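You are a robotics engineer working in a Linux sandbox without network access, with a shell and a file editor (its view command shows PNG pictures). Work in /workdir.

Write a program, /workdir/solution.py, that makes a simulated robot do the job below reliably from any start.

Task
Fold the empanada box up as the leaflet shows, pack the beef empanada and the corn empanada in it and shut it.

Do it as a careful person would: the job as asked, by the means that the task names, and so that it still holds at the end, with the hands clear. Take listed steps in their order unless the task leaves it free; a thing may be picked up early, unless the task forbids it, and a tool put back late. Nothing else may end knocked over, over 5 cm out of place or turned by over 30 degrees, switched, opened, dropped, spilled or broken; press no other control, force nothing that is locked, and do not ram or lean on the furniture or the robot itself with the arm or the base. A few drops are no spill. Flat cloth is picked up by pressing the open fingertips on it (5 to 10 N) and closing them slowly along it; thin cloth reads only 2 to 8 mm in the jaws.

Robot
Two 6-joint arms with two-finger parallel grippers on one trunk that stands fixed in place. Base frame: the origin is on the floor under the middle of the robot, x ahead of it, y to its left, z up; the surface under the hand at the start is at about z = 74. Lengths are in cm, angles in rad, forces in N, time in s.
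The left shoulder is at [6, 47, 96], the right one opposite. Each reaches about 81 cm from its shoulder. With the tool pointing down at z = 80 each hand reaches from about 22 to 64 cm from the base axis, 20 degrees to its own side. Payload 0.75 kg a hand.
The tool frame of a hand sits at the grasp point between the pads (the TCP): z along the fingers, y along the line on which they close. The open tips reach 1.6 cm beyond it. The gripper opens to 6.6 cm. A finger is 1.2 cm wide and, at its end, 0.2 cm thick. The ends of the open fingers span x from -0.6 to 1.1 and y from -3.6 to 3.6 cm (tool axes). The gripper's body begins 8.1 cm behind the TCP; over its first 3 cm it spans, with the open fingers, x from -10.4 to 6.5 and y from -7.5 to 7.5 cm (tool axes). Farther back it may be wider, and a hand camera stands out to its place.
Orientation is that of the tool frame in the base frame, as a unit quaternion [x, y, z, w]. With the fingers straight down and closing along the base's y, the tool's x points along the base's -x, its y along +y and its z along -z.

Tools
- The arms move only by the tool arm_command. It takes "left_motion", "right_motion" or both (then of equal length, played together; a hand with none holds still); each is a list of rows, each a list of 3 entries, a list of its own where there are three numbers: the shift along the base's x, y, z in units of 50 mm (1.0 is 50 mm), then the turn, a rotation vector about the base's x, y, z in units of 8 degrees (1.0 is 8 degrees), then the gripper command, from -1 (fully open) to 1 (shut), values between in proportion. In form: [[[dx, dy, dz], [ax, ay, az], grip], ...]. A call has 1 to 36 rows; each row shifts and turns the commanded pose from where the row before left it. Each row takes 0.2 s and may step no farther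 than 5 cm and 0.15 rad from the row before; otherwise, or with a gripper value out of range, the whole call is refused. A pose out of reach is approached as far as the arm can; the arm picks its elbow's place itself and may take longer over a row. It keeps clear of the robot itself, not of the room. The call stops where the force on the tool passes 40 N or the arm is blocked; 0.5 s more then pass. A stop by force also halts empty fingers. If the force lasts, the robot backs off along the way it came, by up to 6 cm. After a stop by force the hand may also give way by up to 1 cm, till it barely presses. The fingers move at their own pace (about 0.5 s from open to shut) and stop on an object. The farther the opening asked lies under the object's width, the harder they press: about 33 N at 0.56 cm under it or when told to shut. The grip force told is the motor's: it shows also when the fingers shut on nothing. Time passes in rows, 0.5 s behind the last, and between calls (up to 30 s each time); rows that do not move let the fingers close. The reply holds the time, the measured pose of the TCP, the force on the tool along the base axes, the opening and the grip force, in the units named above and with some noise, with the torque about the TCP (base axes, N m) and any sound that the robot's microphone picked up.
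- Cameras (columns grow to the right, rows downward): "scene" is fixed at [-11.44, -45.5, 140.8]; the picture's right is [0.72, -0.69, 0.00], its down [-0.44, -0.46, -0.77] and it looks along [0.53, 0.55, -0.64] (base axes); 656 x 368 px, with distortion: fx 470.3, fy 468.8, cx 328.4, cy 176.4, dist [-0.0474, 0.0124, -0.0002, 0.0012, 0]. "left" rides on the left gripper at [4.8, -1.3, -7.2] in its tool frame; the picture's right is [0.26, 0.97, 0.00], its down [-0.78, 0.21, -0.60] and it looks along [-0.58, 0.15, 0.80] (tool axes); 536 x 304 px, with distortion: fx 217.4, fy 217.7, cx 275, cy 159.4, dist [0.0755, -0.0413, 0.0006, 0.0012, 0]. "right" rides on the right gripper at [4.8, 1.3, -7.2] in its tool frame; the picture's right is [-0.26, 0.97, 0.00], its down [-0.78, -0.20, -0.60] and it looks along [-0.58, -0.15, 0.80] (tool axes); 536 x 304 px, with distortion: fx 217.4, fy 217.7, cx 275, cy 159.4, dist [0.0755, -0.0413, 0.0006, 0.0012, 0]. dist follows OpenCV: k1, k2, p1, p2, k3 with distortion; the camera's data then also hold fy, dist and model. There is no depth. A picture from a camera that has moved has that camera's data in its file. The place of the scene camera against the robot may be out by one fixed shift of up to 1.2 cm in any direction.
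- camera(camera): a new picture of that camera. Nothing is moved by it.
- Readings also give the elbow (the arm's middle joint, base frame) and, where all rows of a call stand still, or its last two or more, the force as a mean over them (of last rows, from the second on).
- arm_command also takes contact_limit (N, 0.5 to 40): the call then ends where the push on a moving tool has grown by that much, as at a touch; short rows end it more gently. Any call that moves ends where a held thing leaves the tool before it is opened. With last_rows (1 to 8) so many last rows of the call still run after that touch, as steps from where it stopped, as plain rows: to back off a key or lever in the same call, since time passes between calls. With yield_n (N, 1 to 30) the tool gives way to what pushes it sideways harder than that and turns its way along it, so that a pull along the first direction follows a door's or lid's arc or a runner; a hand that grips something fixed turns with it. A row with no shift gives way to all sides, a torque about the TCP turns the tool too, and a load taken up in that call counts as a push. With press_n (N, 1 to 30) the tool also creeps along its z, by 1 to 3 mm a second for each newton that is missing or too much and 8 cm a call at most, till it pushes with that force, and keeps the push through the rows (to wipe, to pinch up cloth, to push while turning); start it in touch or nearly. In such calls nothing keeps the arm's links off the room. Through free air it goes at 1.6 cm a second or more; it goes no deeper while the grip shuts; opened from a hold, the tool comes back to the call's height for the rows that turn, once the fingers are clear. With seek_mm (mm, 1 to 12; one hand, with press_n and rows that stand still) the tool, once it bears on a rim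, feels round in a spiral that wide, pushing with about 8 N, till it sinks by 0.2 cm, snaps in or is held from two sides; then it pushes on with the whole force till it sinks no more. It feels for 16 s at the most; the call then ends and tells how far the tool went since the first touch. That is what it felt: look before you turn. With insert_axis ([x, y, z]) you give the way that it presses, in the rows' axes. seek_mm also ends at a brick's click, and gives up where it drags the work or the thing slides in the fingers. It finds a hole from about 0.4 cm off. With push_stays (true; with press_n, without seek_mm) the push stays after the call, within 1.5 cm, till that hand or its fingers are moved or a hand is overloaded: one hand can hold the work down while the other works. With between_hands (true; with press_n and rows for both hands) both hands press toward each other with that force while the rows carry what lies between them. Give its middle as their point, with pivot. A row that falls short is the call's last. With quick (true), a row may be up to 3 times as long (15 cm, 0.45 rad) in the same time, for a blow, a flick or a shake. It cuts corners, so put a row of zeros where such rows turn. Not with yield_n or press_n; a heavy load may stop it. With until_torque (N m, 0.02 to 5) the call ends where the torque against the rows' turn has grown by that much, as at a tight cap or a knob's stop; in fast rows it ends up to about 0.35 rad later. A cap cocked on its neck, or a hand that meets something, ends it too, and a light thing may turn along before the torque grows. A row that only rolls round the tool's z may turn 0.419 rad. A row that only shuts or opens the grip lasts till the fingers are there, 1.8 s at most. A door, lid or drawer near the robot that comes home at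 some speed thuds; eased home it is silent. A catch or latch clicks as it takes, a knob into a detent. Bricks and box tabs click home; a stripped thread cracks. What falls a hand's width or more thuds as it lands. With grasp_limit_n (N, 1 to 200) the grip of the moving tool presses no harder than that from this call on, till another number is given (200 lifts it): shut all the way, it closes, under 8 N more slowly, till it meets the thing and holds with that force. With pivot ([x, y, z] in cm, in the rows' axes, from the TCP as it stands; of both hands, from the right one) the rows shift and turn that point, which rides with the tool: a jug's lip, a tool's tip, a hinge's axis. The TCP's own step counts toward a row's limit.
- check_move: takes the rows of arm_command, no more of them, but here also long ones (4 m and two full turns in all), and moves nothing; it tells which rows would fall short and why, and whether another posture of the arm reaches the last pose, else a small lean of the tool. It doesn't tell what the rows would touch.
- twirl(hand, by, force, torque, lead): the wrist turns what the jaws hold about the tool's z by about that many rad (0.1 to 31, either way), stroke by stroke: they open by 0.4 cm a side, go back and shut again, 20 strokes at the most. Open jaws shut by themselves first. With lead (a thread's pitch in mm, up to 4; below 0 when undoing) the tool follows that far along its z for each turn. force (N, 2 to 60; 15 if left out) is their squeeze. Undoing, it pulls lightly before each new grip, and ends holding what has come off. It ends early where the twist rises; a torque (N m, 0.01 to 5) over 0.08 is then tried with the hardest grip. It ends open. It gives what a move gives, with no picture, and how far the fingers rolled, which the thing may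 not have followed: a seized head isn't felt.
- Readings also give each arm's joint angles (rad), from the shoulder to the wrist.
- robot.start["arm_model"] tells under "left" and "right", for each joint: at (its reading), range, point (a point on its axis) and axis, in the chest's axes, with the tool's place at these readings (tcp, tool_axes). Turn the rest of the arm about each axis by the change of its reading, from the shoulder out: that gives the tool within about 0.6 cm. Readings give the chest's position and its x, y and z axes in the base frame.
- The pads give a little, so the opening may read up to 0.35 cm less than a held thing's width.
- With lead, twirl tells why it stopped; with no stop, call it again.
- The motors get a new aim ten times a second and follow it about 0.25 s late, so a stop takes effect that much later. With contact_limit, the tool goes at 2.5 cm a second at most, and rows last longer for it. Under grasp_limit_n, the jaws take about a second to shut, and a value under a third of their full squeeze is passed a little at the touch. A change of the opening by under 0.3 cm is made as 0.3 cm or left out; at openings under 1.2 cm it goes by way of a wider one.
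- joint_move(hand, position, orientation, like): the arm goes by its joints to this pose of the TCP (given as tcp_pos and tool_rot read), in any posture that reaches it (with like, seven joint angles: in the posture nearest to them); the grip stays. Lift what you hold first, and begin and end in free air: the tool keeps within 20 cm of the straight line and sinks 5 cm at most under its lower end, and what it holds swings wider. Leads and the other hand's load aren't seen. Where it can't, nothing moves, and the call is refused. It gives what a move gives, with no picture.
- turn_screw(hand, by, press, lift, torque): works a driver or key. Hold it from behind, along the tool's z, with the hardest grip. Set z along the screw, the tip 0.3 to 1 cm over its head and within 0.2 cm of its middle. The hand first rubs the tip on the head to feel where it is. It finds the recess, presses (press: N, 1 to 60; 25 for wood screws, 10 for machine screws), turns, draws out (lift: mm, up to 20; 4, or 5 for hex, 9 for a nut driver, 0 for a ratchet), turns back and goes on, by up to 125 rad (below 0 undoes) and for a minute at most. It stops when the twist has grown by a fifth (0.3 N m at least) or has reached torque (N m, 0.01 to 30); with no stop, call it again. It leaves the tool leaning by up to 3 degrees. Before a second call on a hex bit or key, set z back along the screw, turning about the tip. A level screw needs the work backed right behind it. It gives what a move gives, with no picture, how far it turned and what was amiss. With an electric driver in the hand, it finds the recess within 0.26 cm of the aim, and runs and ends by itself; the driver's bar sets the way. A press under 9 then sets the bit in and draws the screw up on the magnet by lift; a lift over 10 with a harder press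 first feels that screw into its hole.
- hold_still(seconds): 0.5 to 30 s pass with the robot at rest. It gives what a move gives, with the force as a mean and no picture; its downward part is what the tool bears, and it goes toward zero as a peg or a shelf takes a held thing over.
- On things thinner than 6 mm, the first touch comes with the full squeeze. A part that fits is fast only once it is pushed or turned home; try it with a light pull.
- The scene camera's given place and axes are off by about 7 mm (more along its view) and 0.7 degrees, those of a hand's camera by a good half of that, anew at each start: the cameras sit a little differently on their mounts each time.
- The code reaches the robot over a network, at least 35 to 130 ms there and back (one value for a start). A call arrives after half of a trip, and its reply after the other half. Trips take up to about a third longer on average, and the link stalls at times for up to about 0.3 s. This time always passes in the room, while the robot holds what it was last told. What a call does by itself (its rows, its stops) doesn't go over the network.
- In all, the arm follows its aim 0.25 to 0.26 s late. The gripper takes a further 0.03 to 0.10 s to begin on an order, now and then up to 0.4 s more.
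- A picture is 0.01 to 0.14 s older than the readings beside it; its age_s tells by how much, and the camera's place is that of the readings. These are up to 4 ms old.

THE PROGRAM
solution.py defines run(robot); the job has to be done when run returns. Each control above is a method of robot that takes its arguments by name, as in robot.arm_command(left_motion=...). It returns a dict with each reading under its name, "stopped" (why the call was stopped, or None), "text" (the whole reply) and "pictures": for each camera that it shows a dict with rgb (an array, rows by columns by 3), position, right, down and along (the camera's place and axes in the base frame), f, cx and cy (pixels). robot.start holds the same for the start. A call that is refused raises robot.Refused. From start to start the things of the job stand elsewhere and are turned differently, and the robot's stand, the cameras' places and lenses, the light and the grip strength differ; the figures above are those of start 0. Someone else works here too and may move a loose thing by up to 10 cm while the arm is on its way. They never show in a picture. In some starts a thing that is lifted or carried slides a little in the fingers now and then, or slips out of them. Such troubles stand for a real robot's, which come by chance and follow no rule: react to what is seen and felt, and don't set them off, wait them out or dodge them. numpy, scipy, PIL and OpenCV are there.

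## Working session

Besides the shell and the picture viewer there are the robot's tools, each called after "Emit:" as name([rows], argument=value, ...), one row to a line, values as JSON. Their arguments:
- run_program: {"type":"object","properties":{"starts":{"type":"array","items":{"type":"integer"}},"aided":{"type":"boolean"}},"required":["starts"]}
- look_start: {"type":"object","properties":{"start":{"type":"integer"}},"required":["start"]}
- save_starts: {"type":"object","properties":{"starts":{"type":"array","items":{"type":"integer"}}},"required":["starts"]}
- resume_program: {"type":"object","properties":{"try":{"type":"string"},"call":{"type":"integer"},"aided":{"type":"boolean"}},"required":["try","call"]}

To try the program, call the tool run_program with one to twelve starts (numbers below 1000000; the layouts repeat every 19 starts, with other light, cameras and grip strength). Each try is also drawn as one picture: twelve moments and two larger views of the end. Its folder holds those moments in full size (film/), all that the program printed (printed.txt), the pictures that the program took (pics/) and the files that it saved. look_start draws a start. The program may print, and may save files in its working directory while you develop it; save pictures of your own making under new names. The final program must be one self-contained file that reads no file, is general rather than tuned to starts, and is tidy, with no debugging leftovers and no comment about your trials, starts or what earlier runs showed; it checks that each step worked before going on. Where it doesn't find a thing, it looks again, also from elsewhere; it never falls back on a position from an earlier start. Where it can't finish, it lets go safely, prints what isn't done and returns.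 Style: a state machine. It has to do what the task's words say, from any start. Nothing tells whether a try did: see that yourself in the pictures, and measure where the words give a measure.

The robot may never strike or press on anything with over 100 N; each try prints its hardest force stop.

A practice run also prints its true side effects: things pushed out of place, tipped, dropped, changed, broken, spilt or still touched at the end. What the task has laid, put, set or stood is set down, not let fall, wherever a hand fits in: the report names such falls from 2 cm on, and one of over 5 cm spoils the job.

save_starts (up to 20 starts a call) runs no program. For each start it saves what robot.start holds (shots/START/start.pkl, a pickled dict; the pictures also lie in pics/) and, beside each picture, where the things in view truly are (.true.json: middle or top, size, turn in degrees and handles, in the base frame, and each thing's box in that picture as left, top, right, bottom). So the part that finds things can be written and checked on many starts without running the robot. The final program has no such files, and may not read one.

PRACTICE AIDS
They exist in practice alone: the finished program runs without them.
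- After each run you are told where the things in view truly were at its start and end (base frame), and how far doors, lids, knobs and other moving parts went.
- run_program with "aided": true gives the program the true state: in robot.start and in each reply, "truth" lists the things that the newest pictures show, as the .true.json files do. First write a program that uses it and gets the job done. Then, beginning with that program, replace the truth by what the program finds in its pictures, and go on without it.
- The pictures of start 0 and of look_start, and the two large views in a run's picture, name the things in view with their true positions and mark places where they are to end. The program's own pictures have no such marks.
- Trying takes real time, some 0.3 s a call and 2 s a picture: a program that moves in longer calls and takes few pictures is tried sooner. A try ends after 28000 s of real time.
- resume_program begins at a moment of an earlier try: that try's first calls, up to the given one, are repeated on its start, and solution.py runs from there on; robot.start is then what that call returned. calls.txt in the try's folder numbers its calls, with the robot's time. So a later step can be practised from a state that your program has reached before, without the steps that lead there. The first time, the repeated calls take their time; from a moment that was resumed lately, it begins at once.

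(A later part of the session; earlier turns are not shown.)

```bash
cd /workdir && cat src/a_geom.py src/c_motion.py
```

```text
import copy

import cv2
import numpy as np
from scipy.sparse import coo_matrix
from scipy.sparse.csgraph import dijkstra
from scipy.spatial import cKDTree
from scipy.spatial.distance import cdist
from scipy.spatial.transform import Rotation

# ---------------------------------------------------------------- geometry (cm, rad, N)

TABLE = 74.0
rad, deg, norm = np.radians, np.degrees, np.linalg.norm


def vec(*values):
    return np.array(values[0] if len(values) == 1 else values, float)


EX, EY, UP = np.eye(3)
ZERO = np.zeros(3)


def turn(rotvec):
    return Rotation.from_rotvec(rotvec).as_matrix()


def rotvec(matrix):
    return Rotation.from_matrix(matrix).as_rotvec()


def turn_z(angle):
    return turn(np.multiply.outer(angle, UP))


def turn_y(angle):
    return turn(np.multiply.outer(angle, EY))


def wrap(angle):
    return (angle + np.pi) % (2 * np.pi) - np.pi


def unit(v):
    return v / (norm(v, axis=-1, keepdims=True) + 1e-12)


def apply(matrices, vectors):
    return np.einsum('...ij,...j->...i', matrices, vectors)


def tool_axes(along, closing):
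    """Tool orientation with the fingers along `along`, closing as near to `closing` as can be."""
    z = unit(vec(along))
    y = unit(closing - z * np.dot(closing, z))
    return np.column_stack([np.cross(y, z), y, z])


def leaning(toward, degrees):
    """Direction of fingers that point down and, by so many degrees, toward a level direction."""
    return np.sin(rad(degrees)) * unit(vec(toward)) - np.cos(rad(degrees)) * UP


# ---------------------------------------------------------------- the arms

SIGN = {'left': -1.0, 'right': 1.0}
UPPER_ARM, FOREARM, HAND_LENGTH, ELBOW_BEND = 30.586, 30.0, 19.98, 0.1962
JOINT_LOW = vec(-3.0, -1.75, 0.1, -2.9, 0.2, -2.98)
JOINT_HIGH = vec(3.0, 1.19, 3.0, 2.9, 2.15, 2.98)
JOINT_STIFFNESS = vec(50, 265, 227, 78, 37, 10.4)
OPEN = 6.6
TIP = vec(0.35, 0, 1.78)


def finger(side, gap=OPEN):
    """The end of one finger's inner face in the tool frame."""
    return TIP + side * gap / 2 * EY


def shoulder(hand):
    return vec(6.01, -47 * SIGN[hand], 96.0)


def linkage(hand, q):
    """Tool position and orientation, and a point and the direction of each joint's axis."""
    s, base = SIGN[hand], shoulder(hand)
    waist = turn_z(s * q[0])
    elbow = base + waist @ turn_y(q[1] + ELBOW_BEND)[:, 2] * UPPER_ARM
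    forearm = waist @ turn_y(q[1] + q[2])
    wrist = elbow + forearm[:, 2] * FOREARM
    rolled = forearm @ turn_z(s * q[3])
    tool = rolled @ turn_y(q[4]) @ turn_z(s * q[5])
    points = vec(base, base, elbow, wrist, wrist, wrist)
    axes = vec(s * UP, waist[:, 1], waist[:, 1], s * forearm[:, 2], rolled[:, 1], s * tool[:, 2])
    return wrist + tool[:, 2] * HAND_LENGTH, tool, points, axes


def inverse(hand, p, R):
    """Joint angles for tool poses (any number of them); NaN where the wrist is out of reach."""
    s = SIGN[hand]
    w = p - R[..., 2] * HAND_LENGTH - shoulder(hand)
    heading, level = np.arctan2(w[..., 1], w[..., 0]), np.hypot(w[..., 0], w[..., 1])
    span, slope = np.hypot(level, w[..., 2]), np.arctan2(level, w[..., 2])
    with np.errstate(invalid='ignore'):
        upper = slope - np.arccos((UPPER_ARM**2 + span**2 - FOREARM**2) / (2 * UPPER_ARM * span))
        fore = slope + np.arccos((FOREARM**2 + span**2 - UPPER_ARM**2) / (2 * FOREARM * span))
    c, n = np.cos(heading)[..., None], np.sin(heading)[..., None]
    outward, across = c * R[..., 0, :] + n * R[..., 1, :], c * R[..., 1, :] - n * R[..., 0, :]
    c, n = np.cos(fore)[..., None], np.sin(fore)[..., None]
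    normal, along = c * outward - n * R[..., 2, :], n * outward + c * R[..., 2, :]
    return np.stack([s * heading, upper - ELBOW_BEND, fore - upper + ELBOW_BEND,
                     s * np.arctan2(across[..., 2], normal[..., 2]),
                     np.arccos(np.clip(along[..., 2], -1, 1)),
                     s * np.arctan2(along[..., 1], -along[..., 0])], -1)


def joint_margin(q):
    return np.nan_to_num(np.minimum(q - JOINT_LOW, JOINT_HIGH - q), nan=-1).min(-1)


def gravity_torques(hand, q):
    _, tool, points, axes = linkage(hand, q)
    base, elbow, wrist = points[0], points[2], points[3]
    masses = ((0.79, base + 0.7 * (elbow - base), 2), (0.73, elbow + 0.6 * (wrist - elbow), 3),
              (0.85, wrist + 7.5 * tool[:, 2], 6))
    torques = np.zeros(6)
    for mass, centre, n in masses:
        torques[:n] += mass * 0.0981 * (np.cross(centre - points[:n], -UP) * axes[:n]).sum(1)
    return torques


# ---------------------------------------------------------------- the box
# Box frame: origin on the table under the floor's middle, y from the front wall to the lid.
# Panels that come in pairs end in '+' or '-', by the sign of their x.

HALF = 0.15


def both_halves(half):
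    return half + [(-x, y) for x, y in half[::-1]]


def blank_panels():
    """Each panel's parent, a point of its hinge, the way out from the hinge, and its flat outline."""
    panels = {
        'floor': (None, (0, 0), (0, 0), both_halves([(8.15, -7.65), (8.15, 7.65)])),
        'front': ('floor', (0, -7.65), (0, -1), both_halves([(8.15, -12.15), (8.15, -7.65)])),
        'top': ('front', (0, -12.15), (0, -1), both_halves([(7.8, -12.85), (7.8, -12.15)])),
        'inner': ('top', (0, -12.85), (0, -1), both_halves([(7.53, -17.17), (7.8, -12.85)])),
        'back': ('floor', (0, 7.65), (0, 1), both_halves([(8.15, 7.65), (8.15, 12.15)])),
        'lid': ('back', (0, 12.15), (0, 1), both_halves([(7.72, 12.15), (7.72, 26.45)])),
        'flap': ('lid', (0, 26.45), (0, 1), both_halves([(7.12, 26.45), (5.97, 30.03)]))}
    for s, end in ((1, '+'), (-1, '-')):
        pairs = {
            'side': ('floor', (8.15, 0), (1, 0), [(8.15, -7.32), (12.62, -7.32), (12.62, 7.32), (8.15, 7.32)]),
            'front ear': ('side' + end, (10.4, -7.32), (0, -1),
                          [(8.35, -7.32), (8.35, -13.14), (11.4, -13.14), (12.4, -11.3), (12.4, -7.32)]),
            'back ear': ('side' + end, (10.4, 7.32), (0, 1),
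                         [(8.35, 7.32), (12.45, 7.32), (12.45, 10.5), (11.4, 12.4), (8.35, 12.4)]),
            'wing': ('lid', (7.72, 20.5), (1, 0), [(7.72, 12.58), (9.45, 13.65), (10.55, 15.15),
                                                   (11.37, 16.75), (11.37, 24.25), (7.72, 25.75)])}
        for name, (parent, hinge, out, outline) in pairs.items():
            panels[name + end] = (parent, (s * hinge[0], hinge[1]), (s * out[0], out[1]),
                                  [(s * x, y) for x, y in outline[::s]])
    return panels


PANELS = blank_panels()
NAMES = list(PANELS)
INDEX = {name: i for i, name in enumerate(NAMES)}
COUNT = len(NAMES)
PARENT = [INDEX.get(PANELS[name][0], -1) for name in NAMES]
HINGE = vec([[*PANELS[name][1], HALF] for name in NAMES])
OUT = vec([[*PANELS[name][2], 0] for name in NAMES])
AXIS = np.cross(OUT, UP)
OUTLINE = [vec(PANELS[name][3]) for name in NAMES]
WIDTH = vec([((OUTLINE[i] - HINGE[i, :2]) @ OUT[i, :2]).max() for i in range(COUNT)])


def ancestors(i):
    return [i] + ancestors(PARENT[i]) if i > 0 else []


MOVED_BY = np.array([[j in ancestors(i) for j in range(COUNT)] for i in range(COUNT)])


def panel_frames(angles):
    """Each panel's turn and shift from its flat place, in the box frame."""
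    R, t = turn(AXIS * angles[:, None]), np.zeros((COUNT, 3))
    for i in range(1, COUNT):
        k = PARENT[i]
        R[i] = R[k] @ R[i]
        t[i] = R[k] @ HINGE[i] + t[k] - R[i] @ HINGE[i]
    return R, t


def beyond_outline(outline, xy):
    """How far points lie outside a convex, anticlockwise outline (negative inside)."""
    edges = np.roll(outline, -1, 0) - outline
    normals = unit(np.column_stack([edges[:, 1], -edges[:, 0]]))
    return (xy @ normals.T - (outline * normals).sum(1)).max(-1)


def first_panel(frames, eye, rays, skip=None):
    """The first panel that each ray meets (-1 for none), and how far along the ray."""
    nearest, panel = np.full(len(rays), np.inf), np.full(len(rays), -1)
    for i, (R, t) in enumerate(zip(*frames)):
        origin, d = (eye - t) @ R, rays @ R
        s = (HALF - origin[2]) / np.where(np.abs(d[:, 2]) < 1e-9, 1e-9, d[:, 2])
        hit = (s > 0) & (s < nearest) & (beyond_outline(OUTLINE[i], origin[:2] + s[:, None] * d[:, :2]) < 0)
        if skip is not None:
            hit &= skip != i
        nearest[hit], panel[hit] = s[hit], i
    return panel, nearest


def edge_samples(spacing=0.55):
    """Points along all panel edges: panel, hinge there (-1 on a cut edge), place, direction, way out."""
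    rows = []
    for i, outline in enumerate(OUTLINE):
        joined = [j for j in range(COUNT) if i == PARENT[j] or j == PARENT[i]]
        for a, b in zip(outline, np.roll(outline, -1, 0)):
            along, n = unit(b - a), max(1, int(norm(b - a) / spacing))
            out = vec(along[1], -along[0])
            for p in a + np.outer((np.arange(n) + 0.5) / n, b - a):
                hinges = [max(i, j) for j in joined if beyond_outline(OUTLINE[j], p + 0.05 * out) < 0]
                rows.append((i, hinges[0] if hinges else -1, *p, HALF, *along, 0, *out, 0))
    rows = vec(rows)
    return rows[:, 0].astype(int), rows[:, 1].astype(int), rows[:, 2:5], rows[:, 5:8], rows[:, 8:11]


EDGE_PANEL, EDGE_HINGE, EDGE_POINT, EDGE_ALONG, EDGE_OUT = edge_samples()


# ---------------------------------------------------------------- moving

class Trouble(Exception):
    """A step did not go as it should."""


class Path:
    """True tool poses, one per row, each with a jaw gap and the force that the tool is to exert."""

    def __init__(self, arm, origin=ZERO, axes=np.eye(3)):
        self.arm, self.origin, self.axes, self.keys = arm, origin, axes, []
        p, R = arm.aim()
        self.p, self.R = (p - origin) @ axes, axes.T @ R
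        self.gap, self.push, self.pivot = arm.gap, arm.push @ axes, arm.pivot

    def put(self, point, R, pivot=None, gap=None, push=None):
        """One row that puts `pivot` (tool frame), where the push acts, at `point`."""
        self.pivot = self.pivot if pivot is None else pivot
        self.gap = self.gap if gap is None else gap
        self.push = self.push if push is None else vec(push)
        self.p, self.R = point - R @ self.pivot, R
        self.keys.append((self.origin + self.axes @ self.p, self.axes @ R, self.gap,
                          self.axes @ self.push, self.pivot))
        return self

    def to(self, point=None, R=None, pivot=None, gap=None, push=None, step=2.5, twist=0.1, rows=1):
        """A straight line of the pivot, with an even turn and an even change of the push."""
        pivot = self.pivot if pivot is None else pivot
        start, axes, force = self.p + self.R @ pivot, self.R, self.push
        shift = ZERO if point is None else point - start
        rotation = ZERO if R is None else rotvec(R @ axes.T)
        more = ZERO if push is None else vec(push) - force
        rows = int(np.ceil(max(rows, norm(shift) / step, norm(rotation) / twist)))
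        for share in np.arange(1, rows + 1) / rows:
            self.put(start + share * shift, turn(share * rotation) @ axes, pivot, gap, force + share * more)
        return self

    def by(self, shift, **options):
        return self.to(self.p + self.R @ self.pivot + shift, **options)


class Arm:
    """Turns true poses into rows, making up for the joints' friction, sag and softness."""

    def __init__(self, hand, belief):
        self.hand, self.belief = hand, belief
        self.gap, self.push, self.pivot, self.mounted = OPEN, ZERO, TIP, False

    def read(self, reply):
        self.read_p = vec(reply[self.hand + '_tcp_pos'])
        self.read_R = Rotation.from_quat(reply[self.hand + '_tool_rot']).as_matrix()
        self.q = inverse(self.hand, self.read_p, self.read_R)
        listed = np.delete(vec(reply[self.hand + '_joint angles']), 2)
        if not np.abs(self.q - listed).max() < 0.02:
            self.q = listed
        self.opening = reply[self.hand + '_opening']

    def pose(self):
        return self.belief.tool(self.hand, self.q)

    def point(self, pivot=TIP):
        p, R = self.pose()
        return p + R @ pivot

    def aim(self):
        return self.belief.tool(self.hand, self.aim_q)

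    def lag(self, q):
        """How far the joints sag, and how far friction holds them back."""
        weight = gravity_torques(self.hand, q)
        return (-weight * vec(0, 0.0029, 0.0024, 0.013, 0.027, 0),
                vec(0.0045, 0.003 + 0.0013 * abs(weight[1]), 0.0075, 0.0025, 0.0018, 0.004))

    def settle(self, commanded=None):
        """Aim at where the arm now is; `commanded` is the pose that the robot holds, if that has changed."""
        self.commanded = self.commanded if commanded is None else commanded
        self.aim_q, self.push = self.q, ZERO
        sag, band = self.lag(self.q)
        lead = np.nan_to_num(inverse(self.hand, *self.commanded) - self.q) - sag
        self.friction = np.clip(lead / band, -1, 1)
        self.rest = lead - band * self.friction

    def row(self, p, R, gap, push, pivot):
        """Shift and turn of the commanded pose that bring the tool to this true pose with this push."""
        q = self.belief.joints(self.hand, p, R)
        moved = q - self.aim_q
        self.friction = np.clip(self.friction + moved / 0.001, -1, 1)
        self.rest = self.rest * np.exp(-np.abs(moved) / 0.02)
        sag, band = self.lag(q)
        p, R, points, axes = linkage(self.hand, q)
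        torques = np.cross(axes, p + R @ pivot - points) @ push / 100
        p, R = linkage(self.hand, q + sag + band * self.friction + self.rest + torques / JOINT_STIFFNESS)[:2]
        shift, rotation = p - self.commanded[0], rotvec(R @ self.commanded[1].T)
        self.commanded, self.aim_q, self.gap, self.push, self.pivot = (p, R), q, gap, push, pivot
        return shift, rotation, 1 - 2 * gap / OPEN


class Rig:
    """The robot's two arms and three cameras."""

    def __init__(self, robot):
        self.robot, self.belief, self.room = robot, Belief(), Room()
        self.arms = {hand: Arm(hand, self.belief) for hand in SIGN}
        self.left, self.right = self.arms['left'], self.arms['right']
        self.read(robot.start)
        for arm in self.arms.values():
            arm.settle((arm.read_p, arm.read_R))

    def read(self, reply):
        self.reply = reply
        for arm in self.arms.values():
            arm.read(reply)

    def view(self, camera, picture=None):
        view = View(picture or self.robot.camera(camera=camera)['pictures'][camera])
        view.camera = camera
        if camera in self.arms:
            arm = self.arms[camera]
            view.joints, view.mount = arm.q, (arm.read_R.T @ view.R, (view.t - arm.read_p) @ arm.read_R)
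        return view

    def path(self, arm):
        """A new path for this arm, in the box frame."""
        return Path(arm, *on_table(self.belief.pose))

    def on_box(self, point):
        origin, axes = on_table(self.belief.pose)
        return (point - origin) @ axes

    def play(self, *paths, **options):
        """Play paths together; raises Trouble where one is out of reach or is cut short."""
        length = max(len(path.keys) for path in paths)
        for path in paths:
            path.keys += path.keys[-1:] * (length - len(path.keys))
            q = self.belief.joints(path.arm.hand, *(vec([key[k] for key in path.keys]) for k in (0, 1)), sag=False)
            if joint_margin(q).min() < -0.03:
                raise Trouble(f'out of the {path.arm.hand} arm\'s reach')
        rows = {path.arm.hand + '_motion': [] for path in paths}
        for keys in zip(*(path.keys for path in paths)):
            steps = [path.arm.row(*key) for path, key in zip(paths, keys)]
            parts = 1 + int(max(max(norm(shift) / 4.8, norm(rotation) / 0.143) for shift, rotation, _ in steps))
            for motion, (shift, rotation, grip) in zip(rows.values(), steps):
                motion += [[(shift / 5 / parts).tolist(), (deg(rotation) / 8 / parts).tolist(), float(grip)]] * parts
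        for first in range(0, len(motion), 36):
            self.read(self.robot.arm_command(**{k: v[first:first + 36] for k, v in rows.items()}, **options))
            if self.reply['stopped'] or 'out of reach' in self.reply['text']:
                for arm in self.arms.values() if self.reply['stopped'] else [path.arm for path in paths]:
                    arm.settle((arm.read_p, arm.read_R))
                raise Trouble(self.reply['stopped'] or 'a move fell short')

    def jump(self, arm, q):
        """A move by the joints through free air, which also fixes the commanded pose."""
        p, R = linkage(arm.hand, q)[:2]
        self.read(self.robot.joint_move(hand=arm.hand, position=p.tolist(), like=np.insert(q, 2, 0).tolist(),
                                        orientation=Rotation.from_matrix(R).as_quat().tolist()))
        arm.settle((p, R))

    def leeway(self, arm, joints, gap):
        """The least gap between a hand at these joint angles and the table, the box, the room or the other arm."""
        other = self.arms[OTHER[arm.hand]]
        balls = vec([hand_balls(*self.belief.tool(arm.hand, q), gap) for q in joints])
        gaps = np.minimum(self.room.clearance(balls), balls[..., 2] - TABLE)
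        if self.belief.has_box:
            gaps = np.minimum(gaps, cKDTree(standing_points(self.belief.angles)).query(self.on_box(balls))[0])
        balls = np.concatenate([balls, [forearm_balls(arm.hand, q) for q in joints]], 1)
        others = np.concatenate([hand_balls(*other.pose(), other.gap), forearm_balls(other.hand, other.q)])
        radii = np.concatenate([RADII, [3.3] * 4])
        return min((gaps - RADII).min(), apart(balls, radii, others[None], radii).min())

    def travel(self, arm, p, R, gap=OPEN, pivot=TIP):
        """Through free air to a tool pose in the base frame, by the lowest way that keeps clear."""
        (p0, R0), best = arm.aim(), None
        for rise, drop in ((0, 0), (3, 3), (0, 8), (8, 0), (8, 8), (14, 14), (20, 20)):
            level = max(p0[2] + rise, p[2] + drop)
            stops = vec([arm.aim_q, self.belief.joints(arm.hand, vec(*p0[:2], level if rise else p0[2]), R0),
                         self.belief.joints(arm.hand, vec(*p[:2], level if drop else p[2]), R),
                         self.belief.joints(arm.hand, p, R)])
            if joint_margin(stops[1:]).min() < -0.03:
                continue
            joints = np.concatenate([np.linspace(a, b, 2 + int(np.abs((b - a) * [18, 18, 14, 9, 9, 8]).max()))[1:]
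                                     for a, b in zip(stops, stops[1:]) if np.abs(b - a).max() > 0.02]
                                    + [stops[-1:]])
            leeway = min(self.leeway(arm, joints, max(gap, arm.gap)), 2.5)
            if best is None or leeway > best[0] + 0.3:
                best = leeway, joints
            if leeway >= 2.2:
                break
        if best is None or best[0] < 0:
            raise Trouble(f'no free way for the {arm.hand} hand')
        path = Path(arm)
        for q in best[1]:
            there, axes = self.belief.tool(arm.hand, q)
            path.put(there + axes @ pivot, axes, pivot, gap, ZERO)
        self.play(path)

    def approach(self, arm, point, R, pivot, gap):
        """Travel till `pivot` is at a point of the box frame."""
        origin, axes = on_table(self.belief.pose)
        self.travel(arm, origin + axes @ (point - R @ pivot), axes @ R, gap, pivot)
```

```bash
cd /workdir && cat src/d_room.py src/e_plan.py src/f_steps.py
```

```text
# ---------------------------------------------------------------- keeping clear

PLATE_FRONT, PLATE_TOP = 18.0, 83.5
BOARD_HALF, BOARD_LOADED = vec(7.5, 10.5), 3.5
LEAFLET_HALF, LEAFLET_DEEP, LEAFLET_HIGH = 21.0, 19.3, 26.5
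FINGER_BALLS = vec([0.4, 0.2, 0.7, 0.8], [0.4, 0.5, -1.3, 1.3], [0.4, 0.9, -3.8, 1.7], [0.3, 1.3, -6.5, 2.0])
BODY_BALLS = vec([0, 5.2, -10, 2.6], [0, -5.2, -10, 2.6], [0, 0, -10, 3.0], [-4.5, 0, -13, 2.6], [-8, 0, -12, 3.2],
                 [4.2, 0, -9, 2.4], [0, 0, -14.5, 3.8], [0, 0, -19.5, 3.6])
RADII = np.concatenate([FINGER_BALLS[:, 3].repeat(2), BODY_BALLS[:, 3]])
BODY = slice(2 * len(FINGER_BALLS), None)


def hand_balls(p, R, gap):
    """Centres of balls (RADII) that cover a hand, from the fingertips to the wrist."""
    sides = np.tile([1, -1], len(FINGER_BALLS))
    local = np.concatenate([FINGER_BALLS[:, :3].repeat(2, 0), BODY_BALLS[:, :3]])
    local[:len(sides), 1] *= sides
    spread = np.concatenate([sides, np.zeros(len(BODY_BALLS))])[:, None] * EY / 2
    local = local + spread * np.asarray(gap)[..., None, None]
    return p[..., None, :] + local @ np.swapaxes(R, -1, -2)


def forearm_balls(hand, q):
    elbow, wrist = linkage(hand, q)[2][2:4]
    return wrist + np.outer([0.2, 0.4, 0.6, 0.8], elbow - wrist)


def apart(a, radii_a, b, radii_b):
    """The gap between each set of balls in `a` and each set in `b`."""
    gaps = [(cdist(a.reshape(-1, 3), balls) - radii_b).min(1).reshape(len(a), -1) - radii_a for balls in b]
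    return np.min(gaps, 2).T


def beyond_rectangle(points, pose, half):
    """Level distance of points from a rectangle at pose (x, y, yaw); negative inside."""
    local = np.abs((points[..., :2] - pose[:2]) @ turn_z(pose[2])[:2, :2]) - half
    return norm(np.maximum(local, 0), axis=-1) + np.minimum(local.max(-1), 0)


def card_points(angles):
    """Points on the edges and across the faces of all panels, in the box frame, and their panels."""
    R, t = panel_frames(angles)
    middles = vec([[*outline.mean(0), HALF] for outline in OUTLINE])
    rim, panel = EDGE_POINT[::2], EDGE_PANEL[::2]
    points = np.concatenate([rim, (rim + middles[panel])[::2] / 2, middles])
    panel = np.concatenate([panel, panel[::2], np.arange(COUNT)])
    return apply(R[panel], points) + t[panel], panel


def standing_points(*states):
    """Points of the panels that stand up from the table in any of these states."""
    points = np.concatenate([card_points(angles)[0] for angles in states])
    return np.concatenate([points[points[:, 2] > 0.9], [[0, 0, -99]]])


class Room:
    """The table top (a convex outline), the serving board and the leaflet's foot (x, y, yaw each)."""

    def __init__(self):
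        self.table = self.board = self.leaflet = None

    def clearance(self, points):
        """Distance of points from the robot's plate, the loaded board and the leaning leaflet."""
        x, height = points[..., 0], points[..., 2] - TABLE
        gap = np.hypot(np.maximum(x - PLATE_FRONT, 0), np.maximum(points[..., 2] - PLATE_TOP, 0))
        if self.board is not None:
            gap = np.minimum(gap, np.hypot(np.maximum(beyond_rectangle(points, self.board, BOARD_HALF), 0),
                                           np.maximum(height - BOARD_LOADED, 0)))
        if self.leaflet is not None:
            local = (points[..., :2] - self.leaflet[:2]) @ turn_z(self.leaflet[2])[:2, :2]
            slope = unit(vec(LEAFLET_DEEP, LEAFLET_HIGH))
            face = np.maximum(height * slope[0] - local[..., 0] * slope[1], height - LEAFLET_HIGH)
            gap = np.minimum(gap, np.hypot(np.maximum(face, 0), np.maximum(np.abs(local[..., 1]) - LEAFLET_HALF, 0)))
        return gap

    def flat_clearance(self, points):
        """Level distance of points on the table from the board and the leaflet."""
        gap = np.full(points.shape[:-1], 99.0)
        if self.board is not None:
            gap = beyond_rectangle(points, self.board, BOARD_HALF)
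        if self.leaflet is not None:
            middle = self.leaflet + turn_z(self.leaflet[2]) @ EX * LEAFLET_DEEP / 2
            gap = np.minimum(gap, beyond_rectangle(points, middle, vec(LEAFLET_DEEP / 2, LEAFLET_HALF)))
        return gap

    def inside_table(self, points):
        return -beyond_outline(self.table, points[..., :2])


# ---------------------------------------------------------------- choosing where the hands go
# Scores are 0 at the limit of what can be done and 1 where it is comfortable.

OTHER = {'left': 'right', 'right': 'left'}
HOLD_FORCE = 23.0


def on_table(pose):
    """Origin and axes of a box at pose (x, y, yaw)."""
    return vec(pose[0], pose[1], TABLE), turn_z(pose[2])


class Poses:
    """Tool poses in the box frame; the last axis runs over the moments of one stroke."""

    def __init__(self, strokes):
        self.p, self.R, self.gap = (vec([[key[k] for key in keys] for keys in strokes]) for k in range(3))
        self.balls = hand_balls(self.p, self.R, self.gap)
        self.above_table = (self.balls[..., 2] - RADII)[..., BODY].min((1, 2))

    def comfort(self, rig, hand, pose, spare=0.0, among=slice(None)):
        """How well an arm reaches each stroke and keeps clear of the room, with the box at `pose`."""
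        origin, axes = on_table(pose)
        q = rig.belief.joints(hand, origin + self.p[among] @ axes.T, axes @ self.R[among], sag=False)
        score = np.minimum((joint_margin(q).min(-1) - 0.02 - spare) / 0.12, self.above_table[among] / 1.5)
        near = score > 0
        gaps = rig.room.clearance(origin + self.balls[among][near] @ axes.T) - RADII
        score[near] = np.minimum(score[near], (gaps.min((1, 2)) - 0.5) / 2.5)
        return score


def holds_on(panels, standing):
    """Ways to press both open fingertips on these flat panels, clear of the standing ones."""
    outlines = [OUTLINE[INDEX[name]] for name in panels]
    spots = vec([(x, y, 2 * HALF) for x in np.arange(-9.9, 10, 3.3) for y in np.arange(-15.3, 26, 2.9)])
    holds = []
    for heading in rad(np.arange(0, 360, 30)):
        toward = turn_z(heading) @ EX
        across = np.cross(toward, UP)
        rim = spots[:, None, :2] + vec([a * 4.2 * across + b * 0.9 * toward for a in (1, -1) for b in (1, -1)])[:, :2]
        inside = (np.min([beyond_outline(outline, rim) for outline in outlines], 0) < 0).all(1)
        for lean in (-18, 5, 20, 31, 40):
            R = tool_axes(leaning(toward, lean), -across)
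            pivot = TIP + 0.5 * np.sign(lean) * EX
            holds += [(spot, R, pivot, lean) for spot in spots[inside]]
    balls = Poses([[(spot - R @ pivot, R, OPEN)] for spot, R, pivot, _ in holds]).balls[:, 0]
    free = (cKDTree(standing).query(balls)[0] - RADII).min(1) > 0.7
    return [hold for hold, ok in zip(holds, free) if ok]


class Job:
    """A step done by one hand while the other presses the box on the table.

    A subclass gives `ways` to do it, their `keys` (tool poses) and `load` (the twist on the holding hand).
    """

    def prepare(self, panels, standing):
        self.holds = holds_on(panels, standing)
        self.work = Poses([self.keys(way) for way in self.ways])
        self.hold = Poses([[(spot - R @ pivot, R, OPEN)] for spot, R, pivot, _ in self.holds])
        gaps = apart(self.hold.balls[:, 0], RADII, self.work.balls.reshape(len(self.ways), -1, 3),
                     np.tile(RADII, self.work.p.shape[1])).T
        spots = vec([hold[0] for hold in self.holds])
        twist = vec([self.load(way, spots) for way in self.ways])
        self.together = np.minimum((gaps - 1.0) / 3.0, (125 - twist) / 70)
        self.liking = (vec([self.like(way) for way in self.ways])[:, None] - twist / 500
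                       - vec([abs(hold[3]) for hold in self.holds]) / 400)

    def like(self, way):
        return 0.0

    def stance(self, rig, pose, least=0.0):
        """The best (score, working hand, way, hold) with the box at `pose`; None if all score under `least`."""
        best = None
        for hand in SIGN:
            work = self.work.comfort(rig, hand, pose)
            ways = np.flatnonzero(work > least)
            holds = np.flatnonzero((self.together[ways] > least).any(0))
            if len(holds) == 0:
                continue
            hold = self.hold.comfort(rig, OTHER[hand], pose, 0.06, holds)
            score = np.minimum(np.minimum(work[ways, None], hold), self.together[np.ix_(ways, holds)])
            liked = np.where(score > least, np.minimum(score, 1) + self.liking[np.ix_(ways, holds)], -np.inf)
            i, j = np.unravel_index(liked.argmax(), liked.shape)
            if score[i, j] > least and (best is None or liked[i, j] > best[0]):
                best = (liked[i, j], min(score[i, j], 1), hand, self.ways[ways[i]], self.holds[holds[j]])
        return best and best[1:]


# ---------------------------------------------------------------- folding

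TRAY_FLAT = ('floor', 'front', 'top', 'inner', 'back')


def with_angle(angles, name, degrees):
    return np.where(np.arange(COUNT) == INDEX[name], rad(degrees), angles)


def lying_flat(angles, names):
    """Those of these panels that lie on the table."""
    return [name for name in names if np.abs(angles[MOVED_BY[INDEX[name]]]).sum() < rad(6)]


class EdgeLift(Job):
    """Carries a flat panel's edge up on a leaning fingertip."""

    PUSH, CARRY = 9.0, 40

    def __init__(self, name, width, places, leans, skews=(0, -30, 30)):
        i = INDEX[name]
        self.name, self.width, self.hinge, self.out, self.axis = name, width, HINGE[i], OUT[i], AXIS[i]
        self.ways = [(place, skew, side, lean) for place in places for skew in skews for side in (1, -1)
                     for lean in leans]

    def like(self, way):
        return -abs(way[1]) / 150 - way[3] / 150

    def load(self, way, spots):
        return self.PUSH * np.abs((spots - self.hinge) @ self.axis - way[0])

    def tool(self, way):
        """The tool's axes, and the leading corner of its lower fingertip."""
        _, skew, side, lean = way
        out = turn_z(rad(skew)) @ self.out
        R = tool_axes(leaning(-out, lean), side * out)
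        return R, finger(side) - 0.5 * EX * np.sign(np.round(R[:, 0] @ self.out, 3))

    def at(self, way, out, height):
        return self.hinge + way[0] * self.axis + out * self.out + (height - HALF) * UP

    def along(self, degrees):
        return np.cos(rad(degrees)) * self.out + np.sin(rad(degrees)) * UP

    def on(self, way, degrees, radius, under=0.0):
        return self.hinge + way[0] * self.axis + radius * self.along(degrees) - under * self.along(degrees + 90)

    def hover(self, way):
        R, pivot = self.tool(way)
        return self.at(way, self.width + 0.7, 4.0), R, pivot, OPEN

    def lift_edge(self, rig, arm, holder, way):
        """Touch down outside the edge, press on it and carry it up far enough to leave a lasting bend."""
        landing = self.at(way, self.width + 0.6, 0)
        rig.play(rig.path(arm).to(landing + 0.7 * UP).to(landing, push=-4 * UP, step=0.25).to(rows=1))
        level = rig.on_box(arm.point(arm.pivot))[2] * UP
        path = rig.path(arm).to(self.at(way, self.width, 0) + level, push=-self.PUSH * self.out - 2 * UP, rows=6)
        for height in np.concatenate([np.arange(1, 7) * 0.07, np.arange(0.8, rad(self.CARRY) * self.width, 0.5)]):
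            degrees = deg(height / self.width)
            path.put(self.on(way, degrees, self.width, HALF) + level, path.R, push=-self.PUSH * self.along(degrees)
                     + min(self.PUSH / 4, 6 * height - 2) * self.along(degrees + 90))
        rig.play(path, rig.path(holder).to(rows=2).to(push=(self.PUSH - 5) * self.out - HOLD_FORCE * UP, rows=4))
        rig.play(rig.path(arm).to(self.on(way, 0.6 * self.CARRY, self.width + 0.6), push=ZERO, rows=4)
                 .to(self.at(way, self.width + 0.9, 0.5), step=1.0),
                 rig.path(holder).to(push=-HOLD_FORCE * UP, rows=4))


class SideStart(EdgeLift):
    """Gets a side off the table: lifts the tip of one of its ears, grips that and pulls the side up by it."""

    PUSH, CARRY, RAISE = 6.5, 45, 38

    def __init__(self, ear, angles):
        super().__init__(ear, WIDTH[INDEX[ear]], (0,), (14, 26), (0,))
        self.side = PARENT[INDEX[ear]]
        self.prepare(['floor'], standing_points(angles, with_angle(angles, NAMES[self.side], self.RAISE)))

    def load(self, way, spots):
        return np.maximum(super().load(way, spots), 60 - 12 * spots @ self.out)

    def grip(self, way, raised=0.0):
        """The fingertips' place and the tool's axes on the ear, with the side at this angle."""
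        slope, swing = 90 - max(way[3], 33), turn(rad(raised) * AXIS[self.side])
        return (HINGE[self.side] + swing @ (self.on(way, slope, 2.6) - HINGE[self.side]),
                swing @ tool_axes(-self.along(slope), way[2] * self.out))

    def keys(self, way):
        R, pivot = self.tool(way)
        grips = (self.grip(way, raised) for raised in (0, self.RAISE))
        return [(self.at(way, self.width + 1, 0) - R @ pivot, R, OPEN)] + [(p - R @ TIP, R, 3) for p, R in grips]

    def perform(self, rig, arm, holder, way):
        if rig.belief.angle(self.name) < 9:
            self.lift_edge(rig, arm, holder, way)
        point, R = self.grip(way)
        path = rig.path(arm).to(self.at(way, self.width + 0.9, 0.5), R, finger(way[2]))
        path.to(self.at(way, self.width - 0.9, 0.55), rows=3).to(point, pivot=TIP, gap=4.0, rows=3)
        rig.play(path.to(gap=0, rows=4))
        path = rig.path(arm)
        for raised in (*np.linspace(5, self.RAISE, 7), self.RAISE, self.RAISE, 30, 22, 15):
            point, R = self.grip(way, raised)
            tangent = unit(np.cross(AXIS[self.side], point - HINGE[self.side]))
            path.put(point, R, push=min(4.5, raised / 3) * tangent)
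        rig.play(path)
        corner = self.at(way, self.width - 0.9, 0.4) - 1.3 * np.sign(self.hinge[0]) * EX
        path = rig.path(arm).to(gap=3.0, push=ZERO, rows=3).by(-4.5 * R[:, 2])
        path.to(corner + 4.5 * UP, self.tool(way)[0], gap=0).to(corner + 0.6 * UP, step=1.2)
        rig.play(path.to(corner, push=-6 * UP, rows=3).to(rows=3).by(4 * UP, push=ZERO))


class Fold(EdgeLift):
    """Folds a side, a wing or the flap right over, so that it springs back to upright."""

    def __init__(self, name, angles):
        super().__init__(name, WIDTH[INDEX[name]], (-2.3, 0, 2.3) if 'wing' in name else (-5.7, 0, 5.7),
                         (22,))
        if 'side' in name:
            panels = lying_flat(angles, ('floor', 'front', 'back'))
        else:
            panels = lying_flat(angles, ('lid', 'wing+', 'wing-', 'flap'))
        self.prepare([other for other in panels if other != name],
                     standing_points(*(with_angle(angles, name, a) for a in (30, 90, 130, 165))))

    def load(self, way, spots):
        if 'side' not in self.name:
            return super().load(way, spots)
        across_crease = (np.abs(spots[:, 1]) > 7) * (7.65 - np.sign(spots[:, 1]) * self.at(way, 0, 0)[1])
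        return np.maximum(0.7 * super().load(way, spots), 25 * across_crease)

    def keys(self, way):
        R, pivot = self.tool(way)
        points = (self.at(way, self.width + 0.8, 0), self.on(way, 70, self.width + 2),
                  self.on(way, 176, self.width - 1, 0.3))
        return [(point - R @ pivot, R, OPEN) for point in points]

    def perform(self, rig, arm, holder, way):
        if rig.belief.angle(self.name) < 9:
            self.lift_edge(rig, arm, holder, way)
        radius = self.width - 1.1

        def sweep(path, angles):
            for degrees in angles:
                path.put(self.on(way, degrees, radius, 0.2), path.R,
                         push=(2 + 7 * (degrees / 176)**2) * self.along(degrees + 90))
            return path

        path = rig.path(arm).to(self.at(way, self.width + 0.8, 0.4), step=1.0).to(self.at(way, radius + 0.4, 0.5), rows=3)
        rig.play(sweep(path, np.linspace(18, 130, 11)))
        rig.play(sweep(rig.path(arm), np.linspace(138, 176, 5)).to(push=-15 * UP, rows=2).to(rows=8))
        path = sweep(rig.path(arm), np.linspace(170, 110, 5))
        rig.play(path.to(self.on(way, 75, radius + 0.5, 0.3), push=ZERO, rows=3).by(4 * UP))


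class Ear(Job):
    """Swings an ear of a standing side round with one finger and pinches it flat against that side."""

    HEIGHT = 2.5

    def __init__(self, name, angles):
        i = INDEX[name]
        self.name, self.radius = name, WIDTH[i] - 1.9
        self.ahead, self.outward = OUT[i], np.sign(HINGE[i, 0]) * EX
        self.hinge = vec(HINGE[PARENT[i], 0], HINGE[i, 1], self.HEIGHT)
        self.ways = [(lean, side) for lean in (0, -18, 18, -33, 33) for side in (1, -1)]
        self.prepare(lying_flat(angles, TRAY_FLAT + ('lid',)),
                     standing_points(*(with_angle(angles, name, a) for a in (0, 45, 90, 135))))

    def like(self, way):
        return -abs(way[0]) / 120

    def load(self, way, spots):
        return 3.5 * norm(spots - self.hinge, axis=1)

    def tool(self, way):
        lean, side = way
        return tool_axes(leaning(EY, lean), side * self.outward), finger(-side)

    def along(self, degrees):
        return np.cos(rad(degrees)) * self.ahead - np.sin(rad(degrees)) * self.outward

    def on(self, way, degrees, spare=0.0):
        """Where the inner fingertip is when it touches the ear's outer face at this angle."""
        facing = self.along(degrees - 90)
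        reach = 0.65 * max(facing @ self.outward, 0) + 0.95 * abs(facing[1])
        return (self.hinge + self.radius * self.along(degrees) + (HALF + reach + spare) * facing
                + 0.95 * np.tan(rad(way[0])) * EY)

    def hover(self, way):
        return (self.on(way, 0, 1.5) + 5 * UP, *self.tool(way), OPEN)

    def keys(self, way):
        R, pivot = self.tool(way)
        points = (self.on(way, 0, 1.5), self.on(way, 70), self.on(way, 140) - 1.5 * self.ahead + 3 * UP)
        return [(point - R @ pivot, R, OPEN) for point in points]

    def perform(self, rig, arm, holder, way):
        def sweep(path, angles):
            for degrees in angles:
                path.put(self.on(way, degrees), path.R, push=(0.5 + degrees / 70) * self.along(degrees + 90))
            return path

        rig.play(sweep(rig.path(arm).to(self.on(way, 0, 1.5), step=1.5), np.linspace(0, 138, 13)))
        middle = self.on(way, 180) * [0, 1, 1] + self.hinge[0] * EX - HALF * self.outward + 0.6 * self.ahead
        path = rig.path(arm).to(middle + 0.7 * self.ahead, pivot=TIP, push=ZERO, rows=2)
        rig.play(path.to(middle, gap=0, rows=3).to(rows=9))
        path = rig.path(arm).to(gap=OPEN, rows=4)
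        path.pivot = self.tool(way)[1]
        rig.play(sweep(path, (135, 120, 105)).to(self.on(way, 80), push=ZERO, rows=2).by(4 * UP))


class FrontRoll(EdgeLift):
    """Raises the front wall, curls the inner wall over the ears and pinches it home."""

    PUSH, CARRY = 8.0, 35

    def __init__(self, angles):
        super().__init__('front', 9.52, (0,), (25,), (0,))
        self.prepare(['floor'], standing_points(with_angle(angles, 'front', 90)))

    def load(self, way, spots):
        return np.maximum(super().load(way, spots), 10 + 18 * spots[:, 1])

    def curl(self, way, front, rest, radius):
        """The point of the inner wall's outer face at `radius`, with `rest` shared by the two upper creases."""
        return (self.on(way, front, 4.5) + 0.7 * self.along(front + rest / 2)
                + radius * self.along(front + rest) - HALF * self.along(front + rest + 90))

    def keys(self, way):
        R, pivot = self.tool(way)
        upright = tool_axes(-UP, way[2] * self.out)
        return [(self.at(way, self.width + 1, 0) - R @ pivot, R, OPEN),
                (self.at(way, self.width + 1, 0) - R @ TIP, R, 0),
                (self.curl(way, 85, 60, 3) - R @ finger(-way[2], 5), R, 5),
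                (self.at(way, -0.4, 2) - upright @ TIP, upright, 3)]

    def perform(self, rig, arm, holder, way):
        side = way[2]
        if rig.belief.angle('front') < 6:
            self.lift_edge(rig, arm, holder, way)
        R = self.tool(way)[0]
        path = rig.path(arm).to(self.at(way, self.width + 1, 0.5), R, TIP, 0, rows=4)
        path.to(self.at(way, self.width - 1, 0.6), rows=3)
        for front, rest in zip(np.linspace(15, 75, 8), np.linspace(0, 30, 8)):
            path.put(self.curl(way, front, rest, 3.1), R, push=2 * self.along(front + rest + 90))
        rig.play(path)
        path = rig.path(arm)
        for front, rest, gap in ((80, 38, 1), (84, 46, 2), (86, 55, 3), (86, 65, 4), (86, 75, 5), (85, 88, 5), (84, 100, 5)):
            path.to(self.curl(way, front, rest, 3.0), R, finger(-side, gap), gap, 3 * self.along(front + rest + 90), rows=2)
        rig.play(path)
        outer = self.at(way, HALF, 2.4)
        for rests in ((100, 110, 120), (130, 140, 150)):
            path = rig.path(arm)
            for rest in rests:
                span = self.curl(way, 90, rest, 3.0) - outer
                gap, lean = norm(span), max(0, deg(np.arcsin(unit(span)[2])))
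                path.to(outer + span / 2, tool_axes(leaning(-self.out, lean), side * self.out), TIP, gap, -3 * UP, rows=2)
            rig.play(path)
        rig.play(rig.path(arm).to(self.at(way, -0.35, 1.8), gap=0, push=-3 * UP, rows=3).to(rows=6), grasp_limit_n=25)
        rig.play(rig.path(arm).to(gap=3.0, push=ZERO, rows=3).by(6 * UP), grasp_limit_n=200)
```

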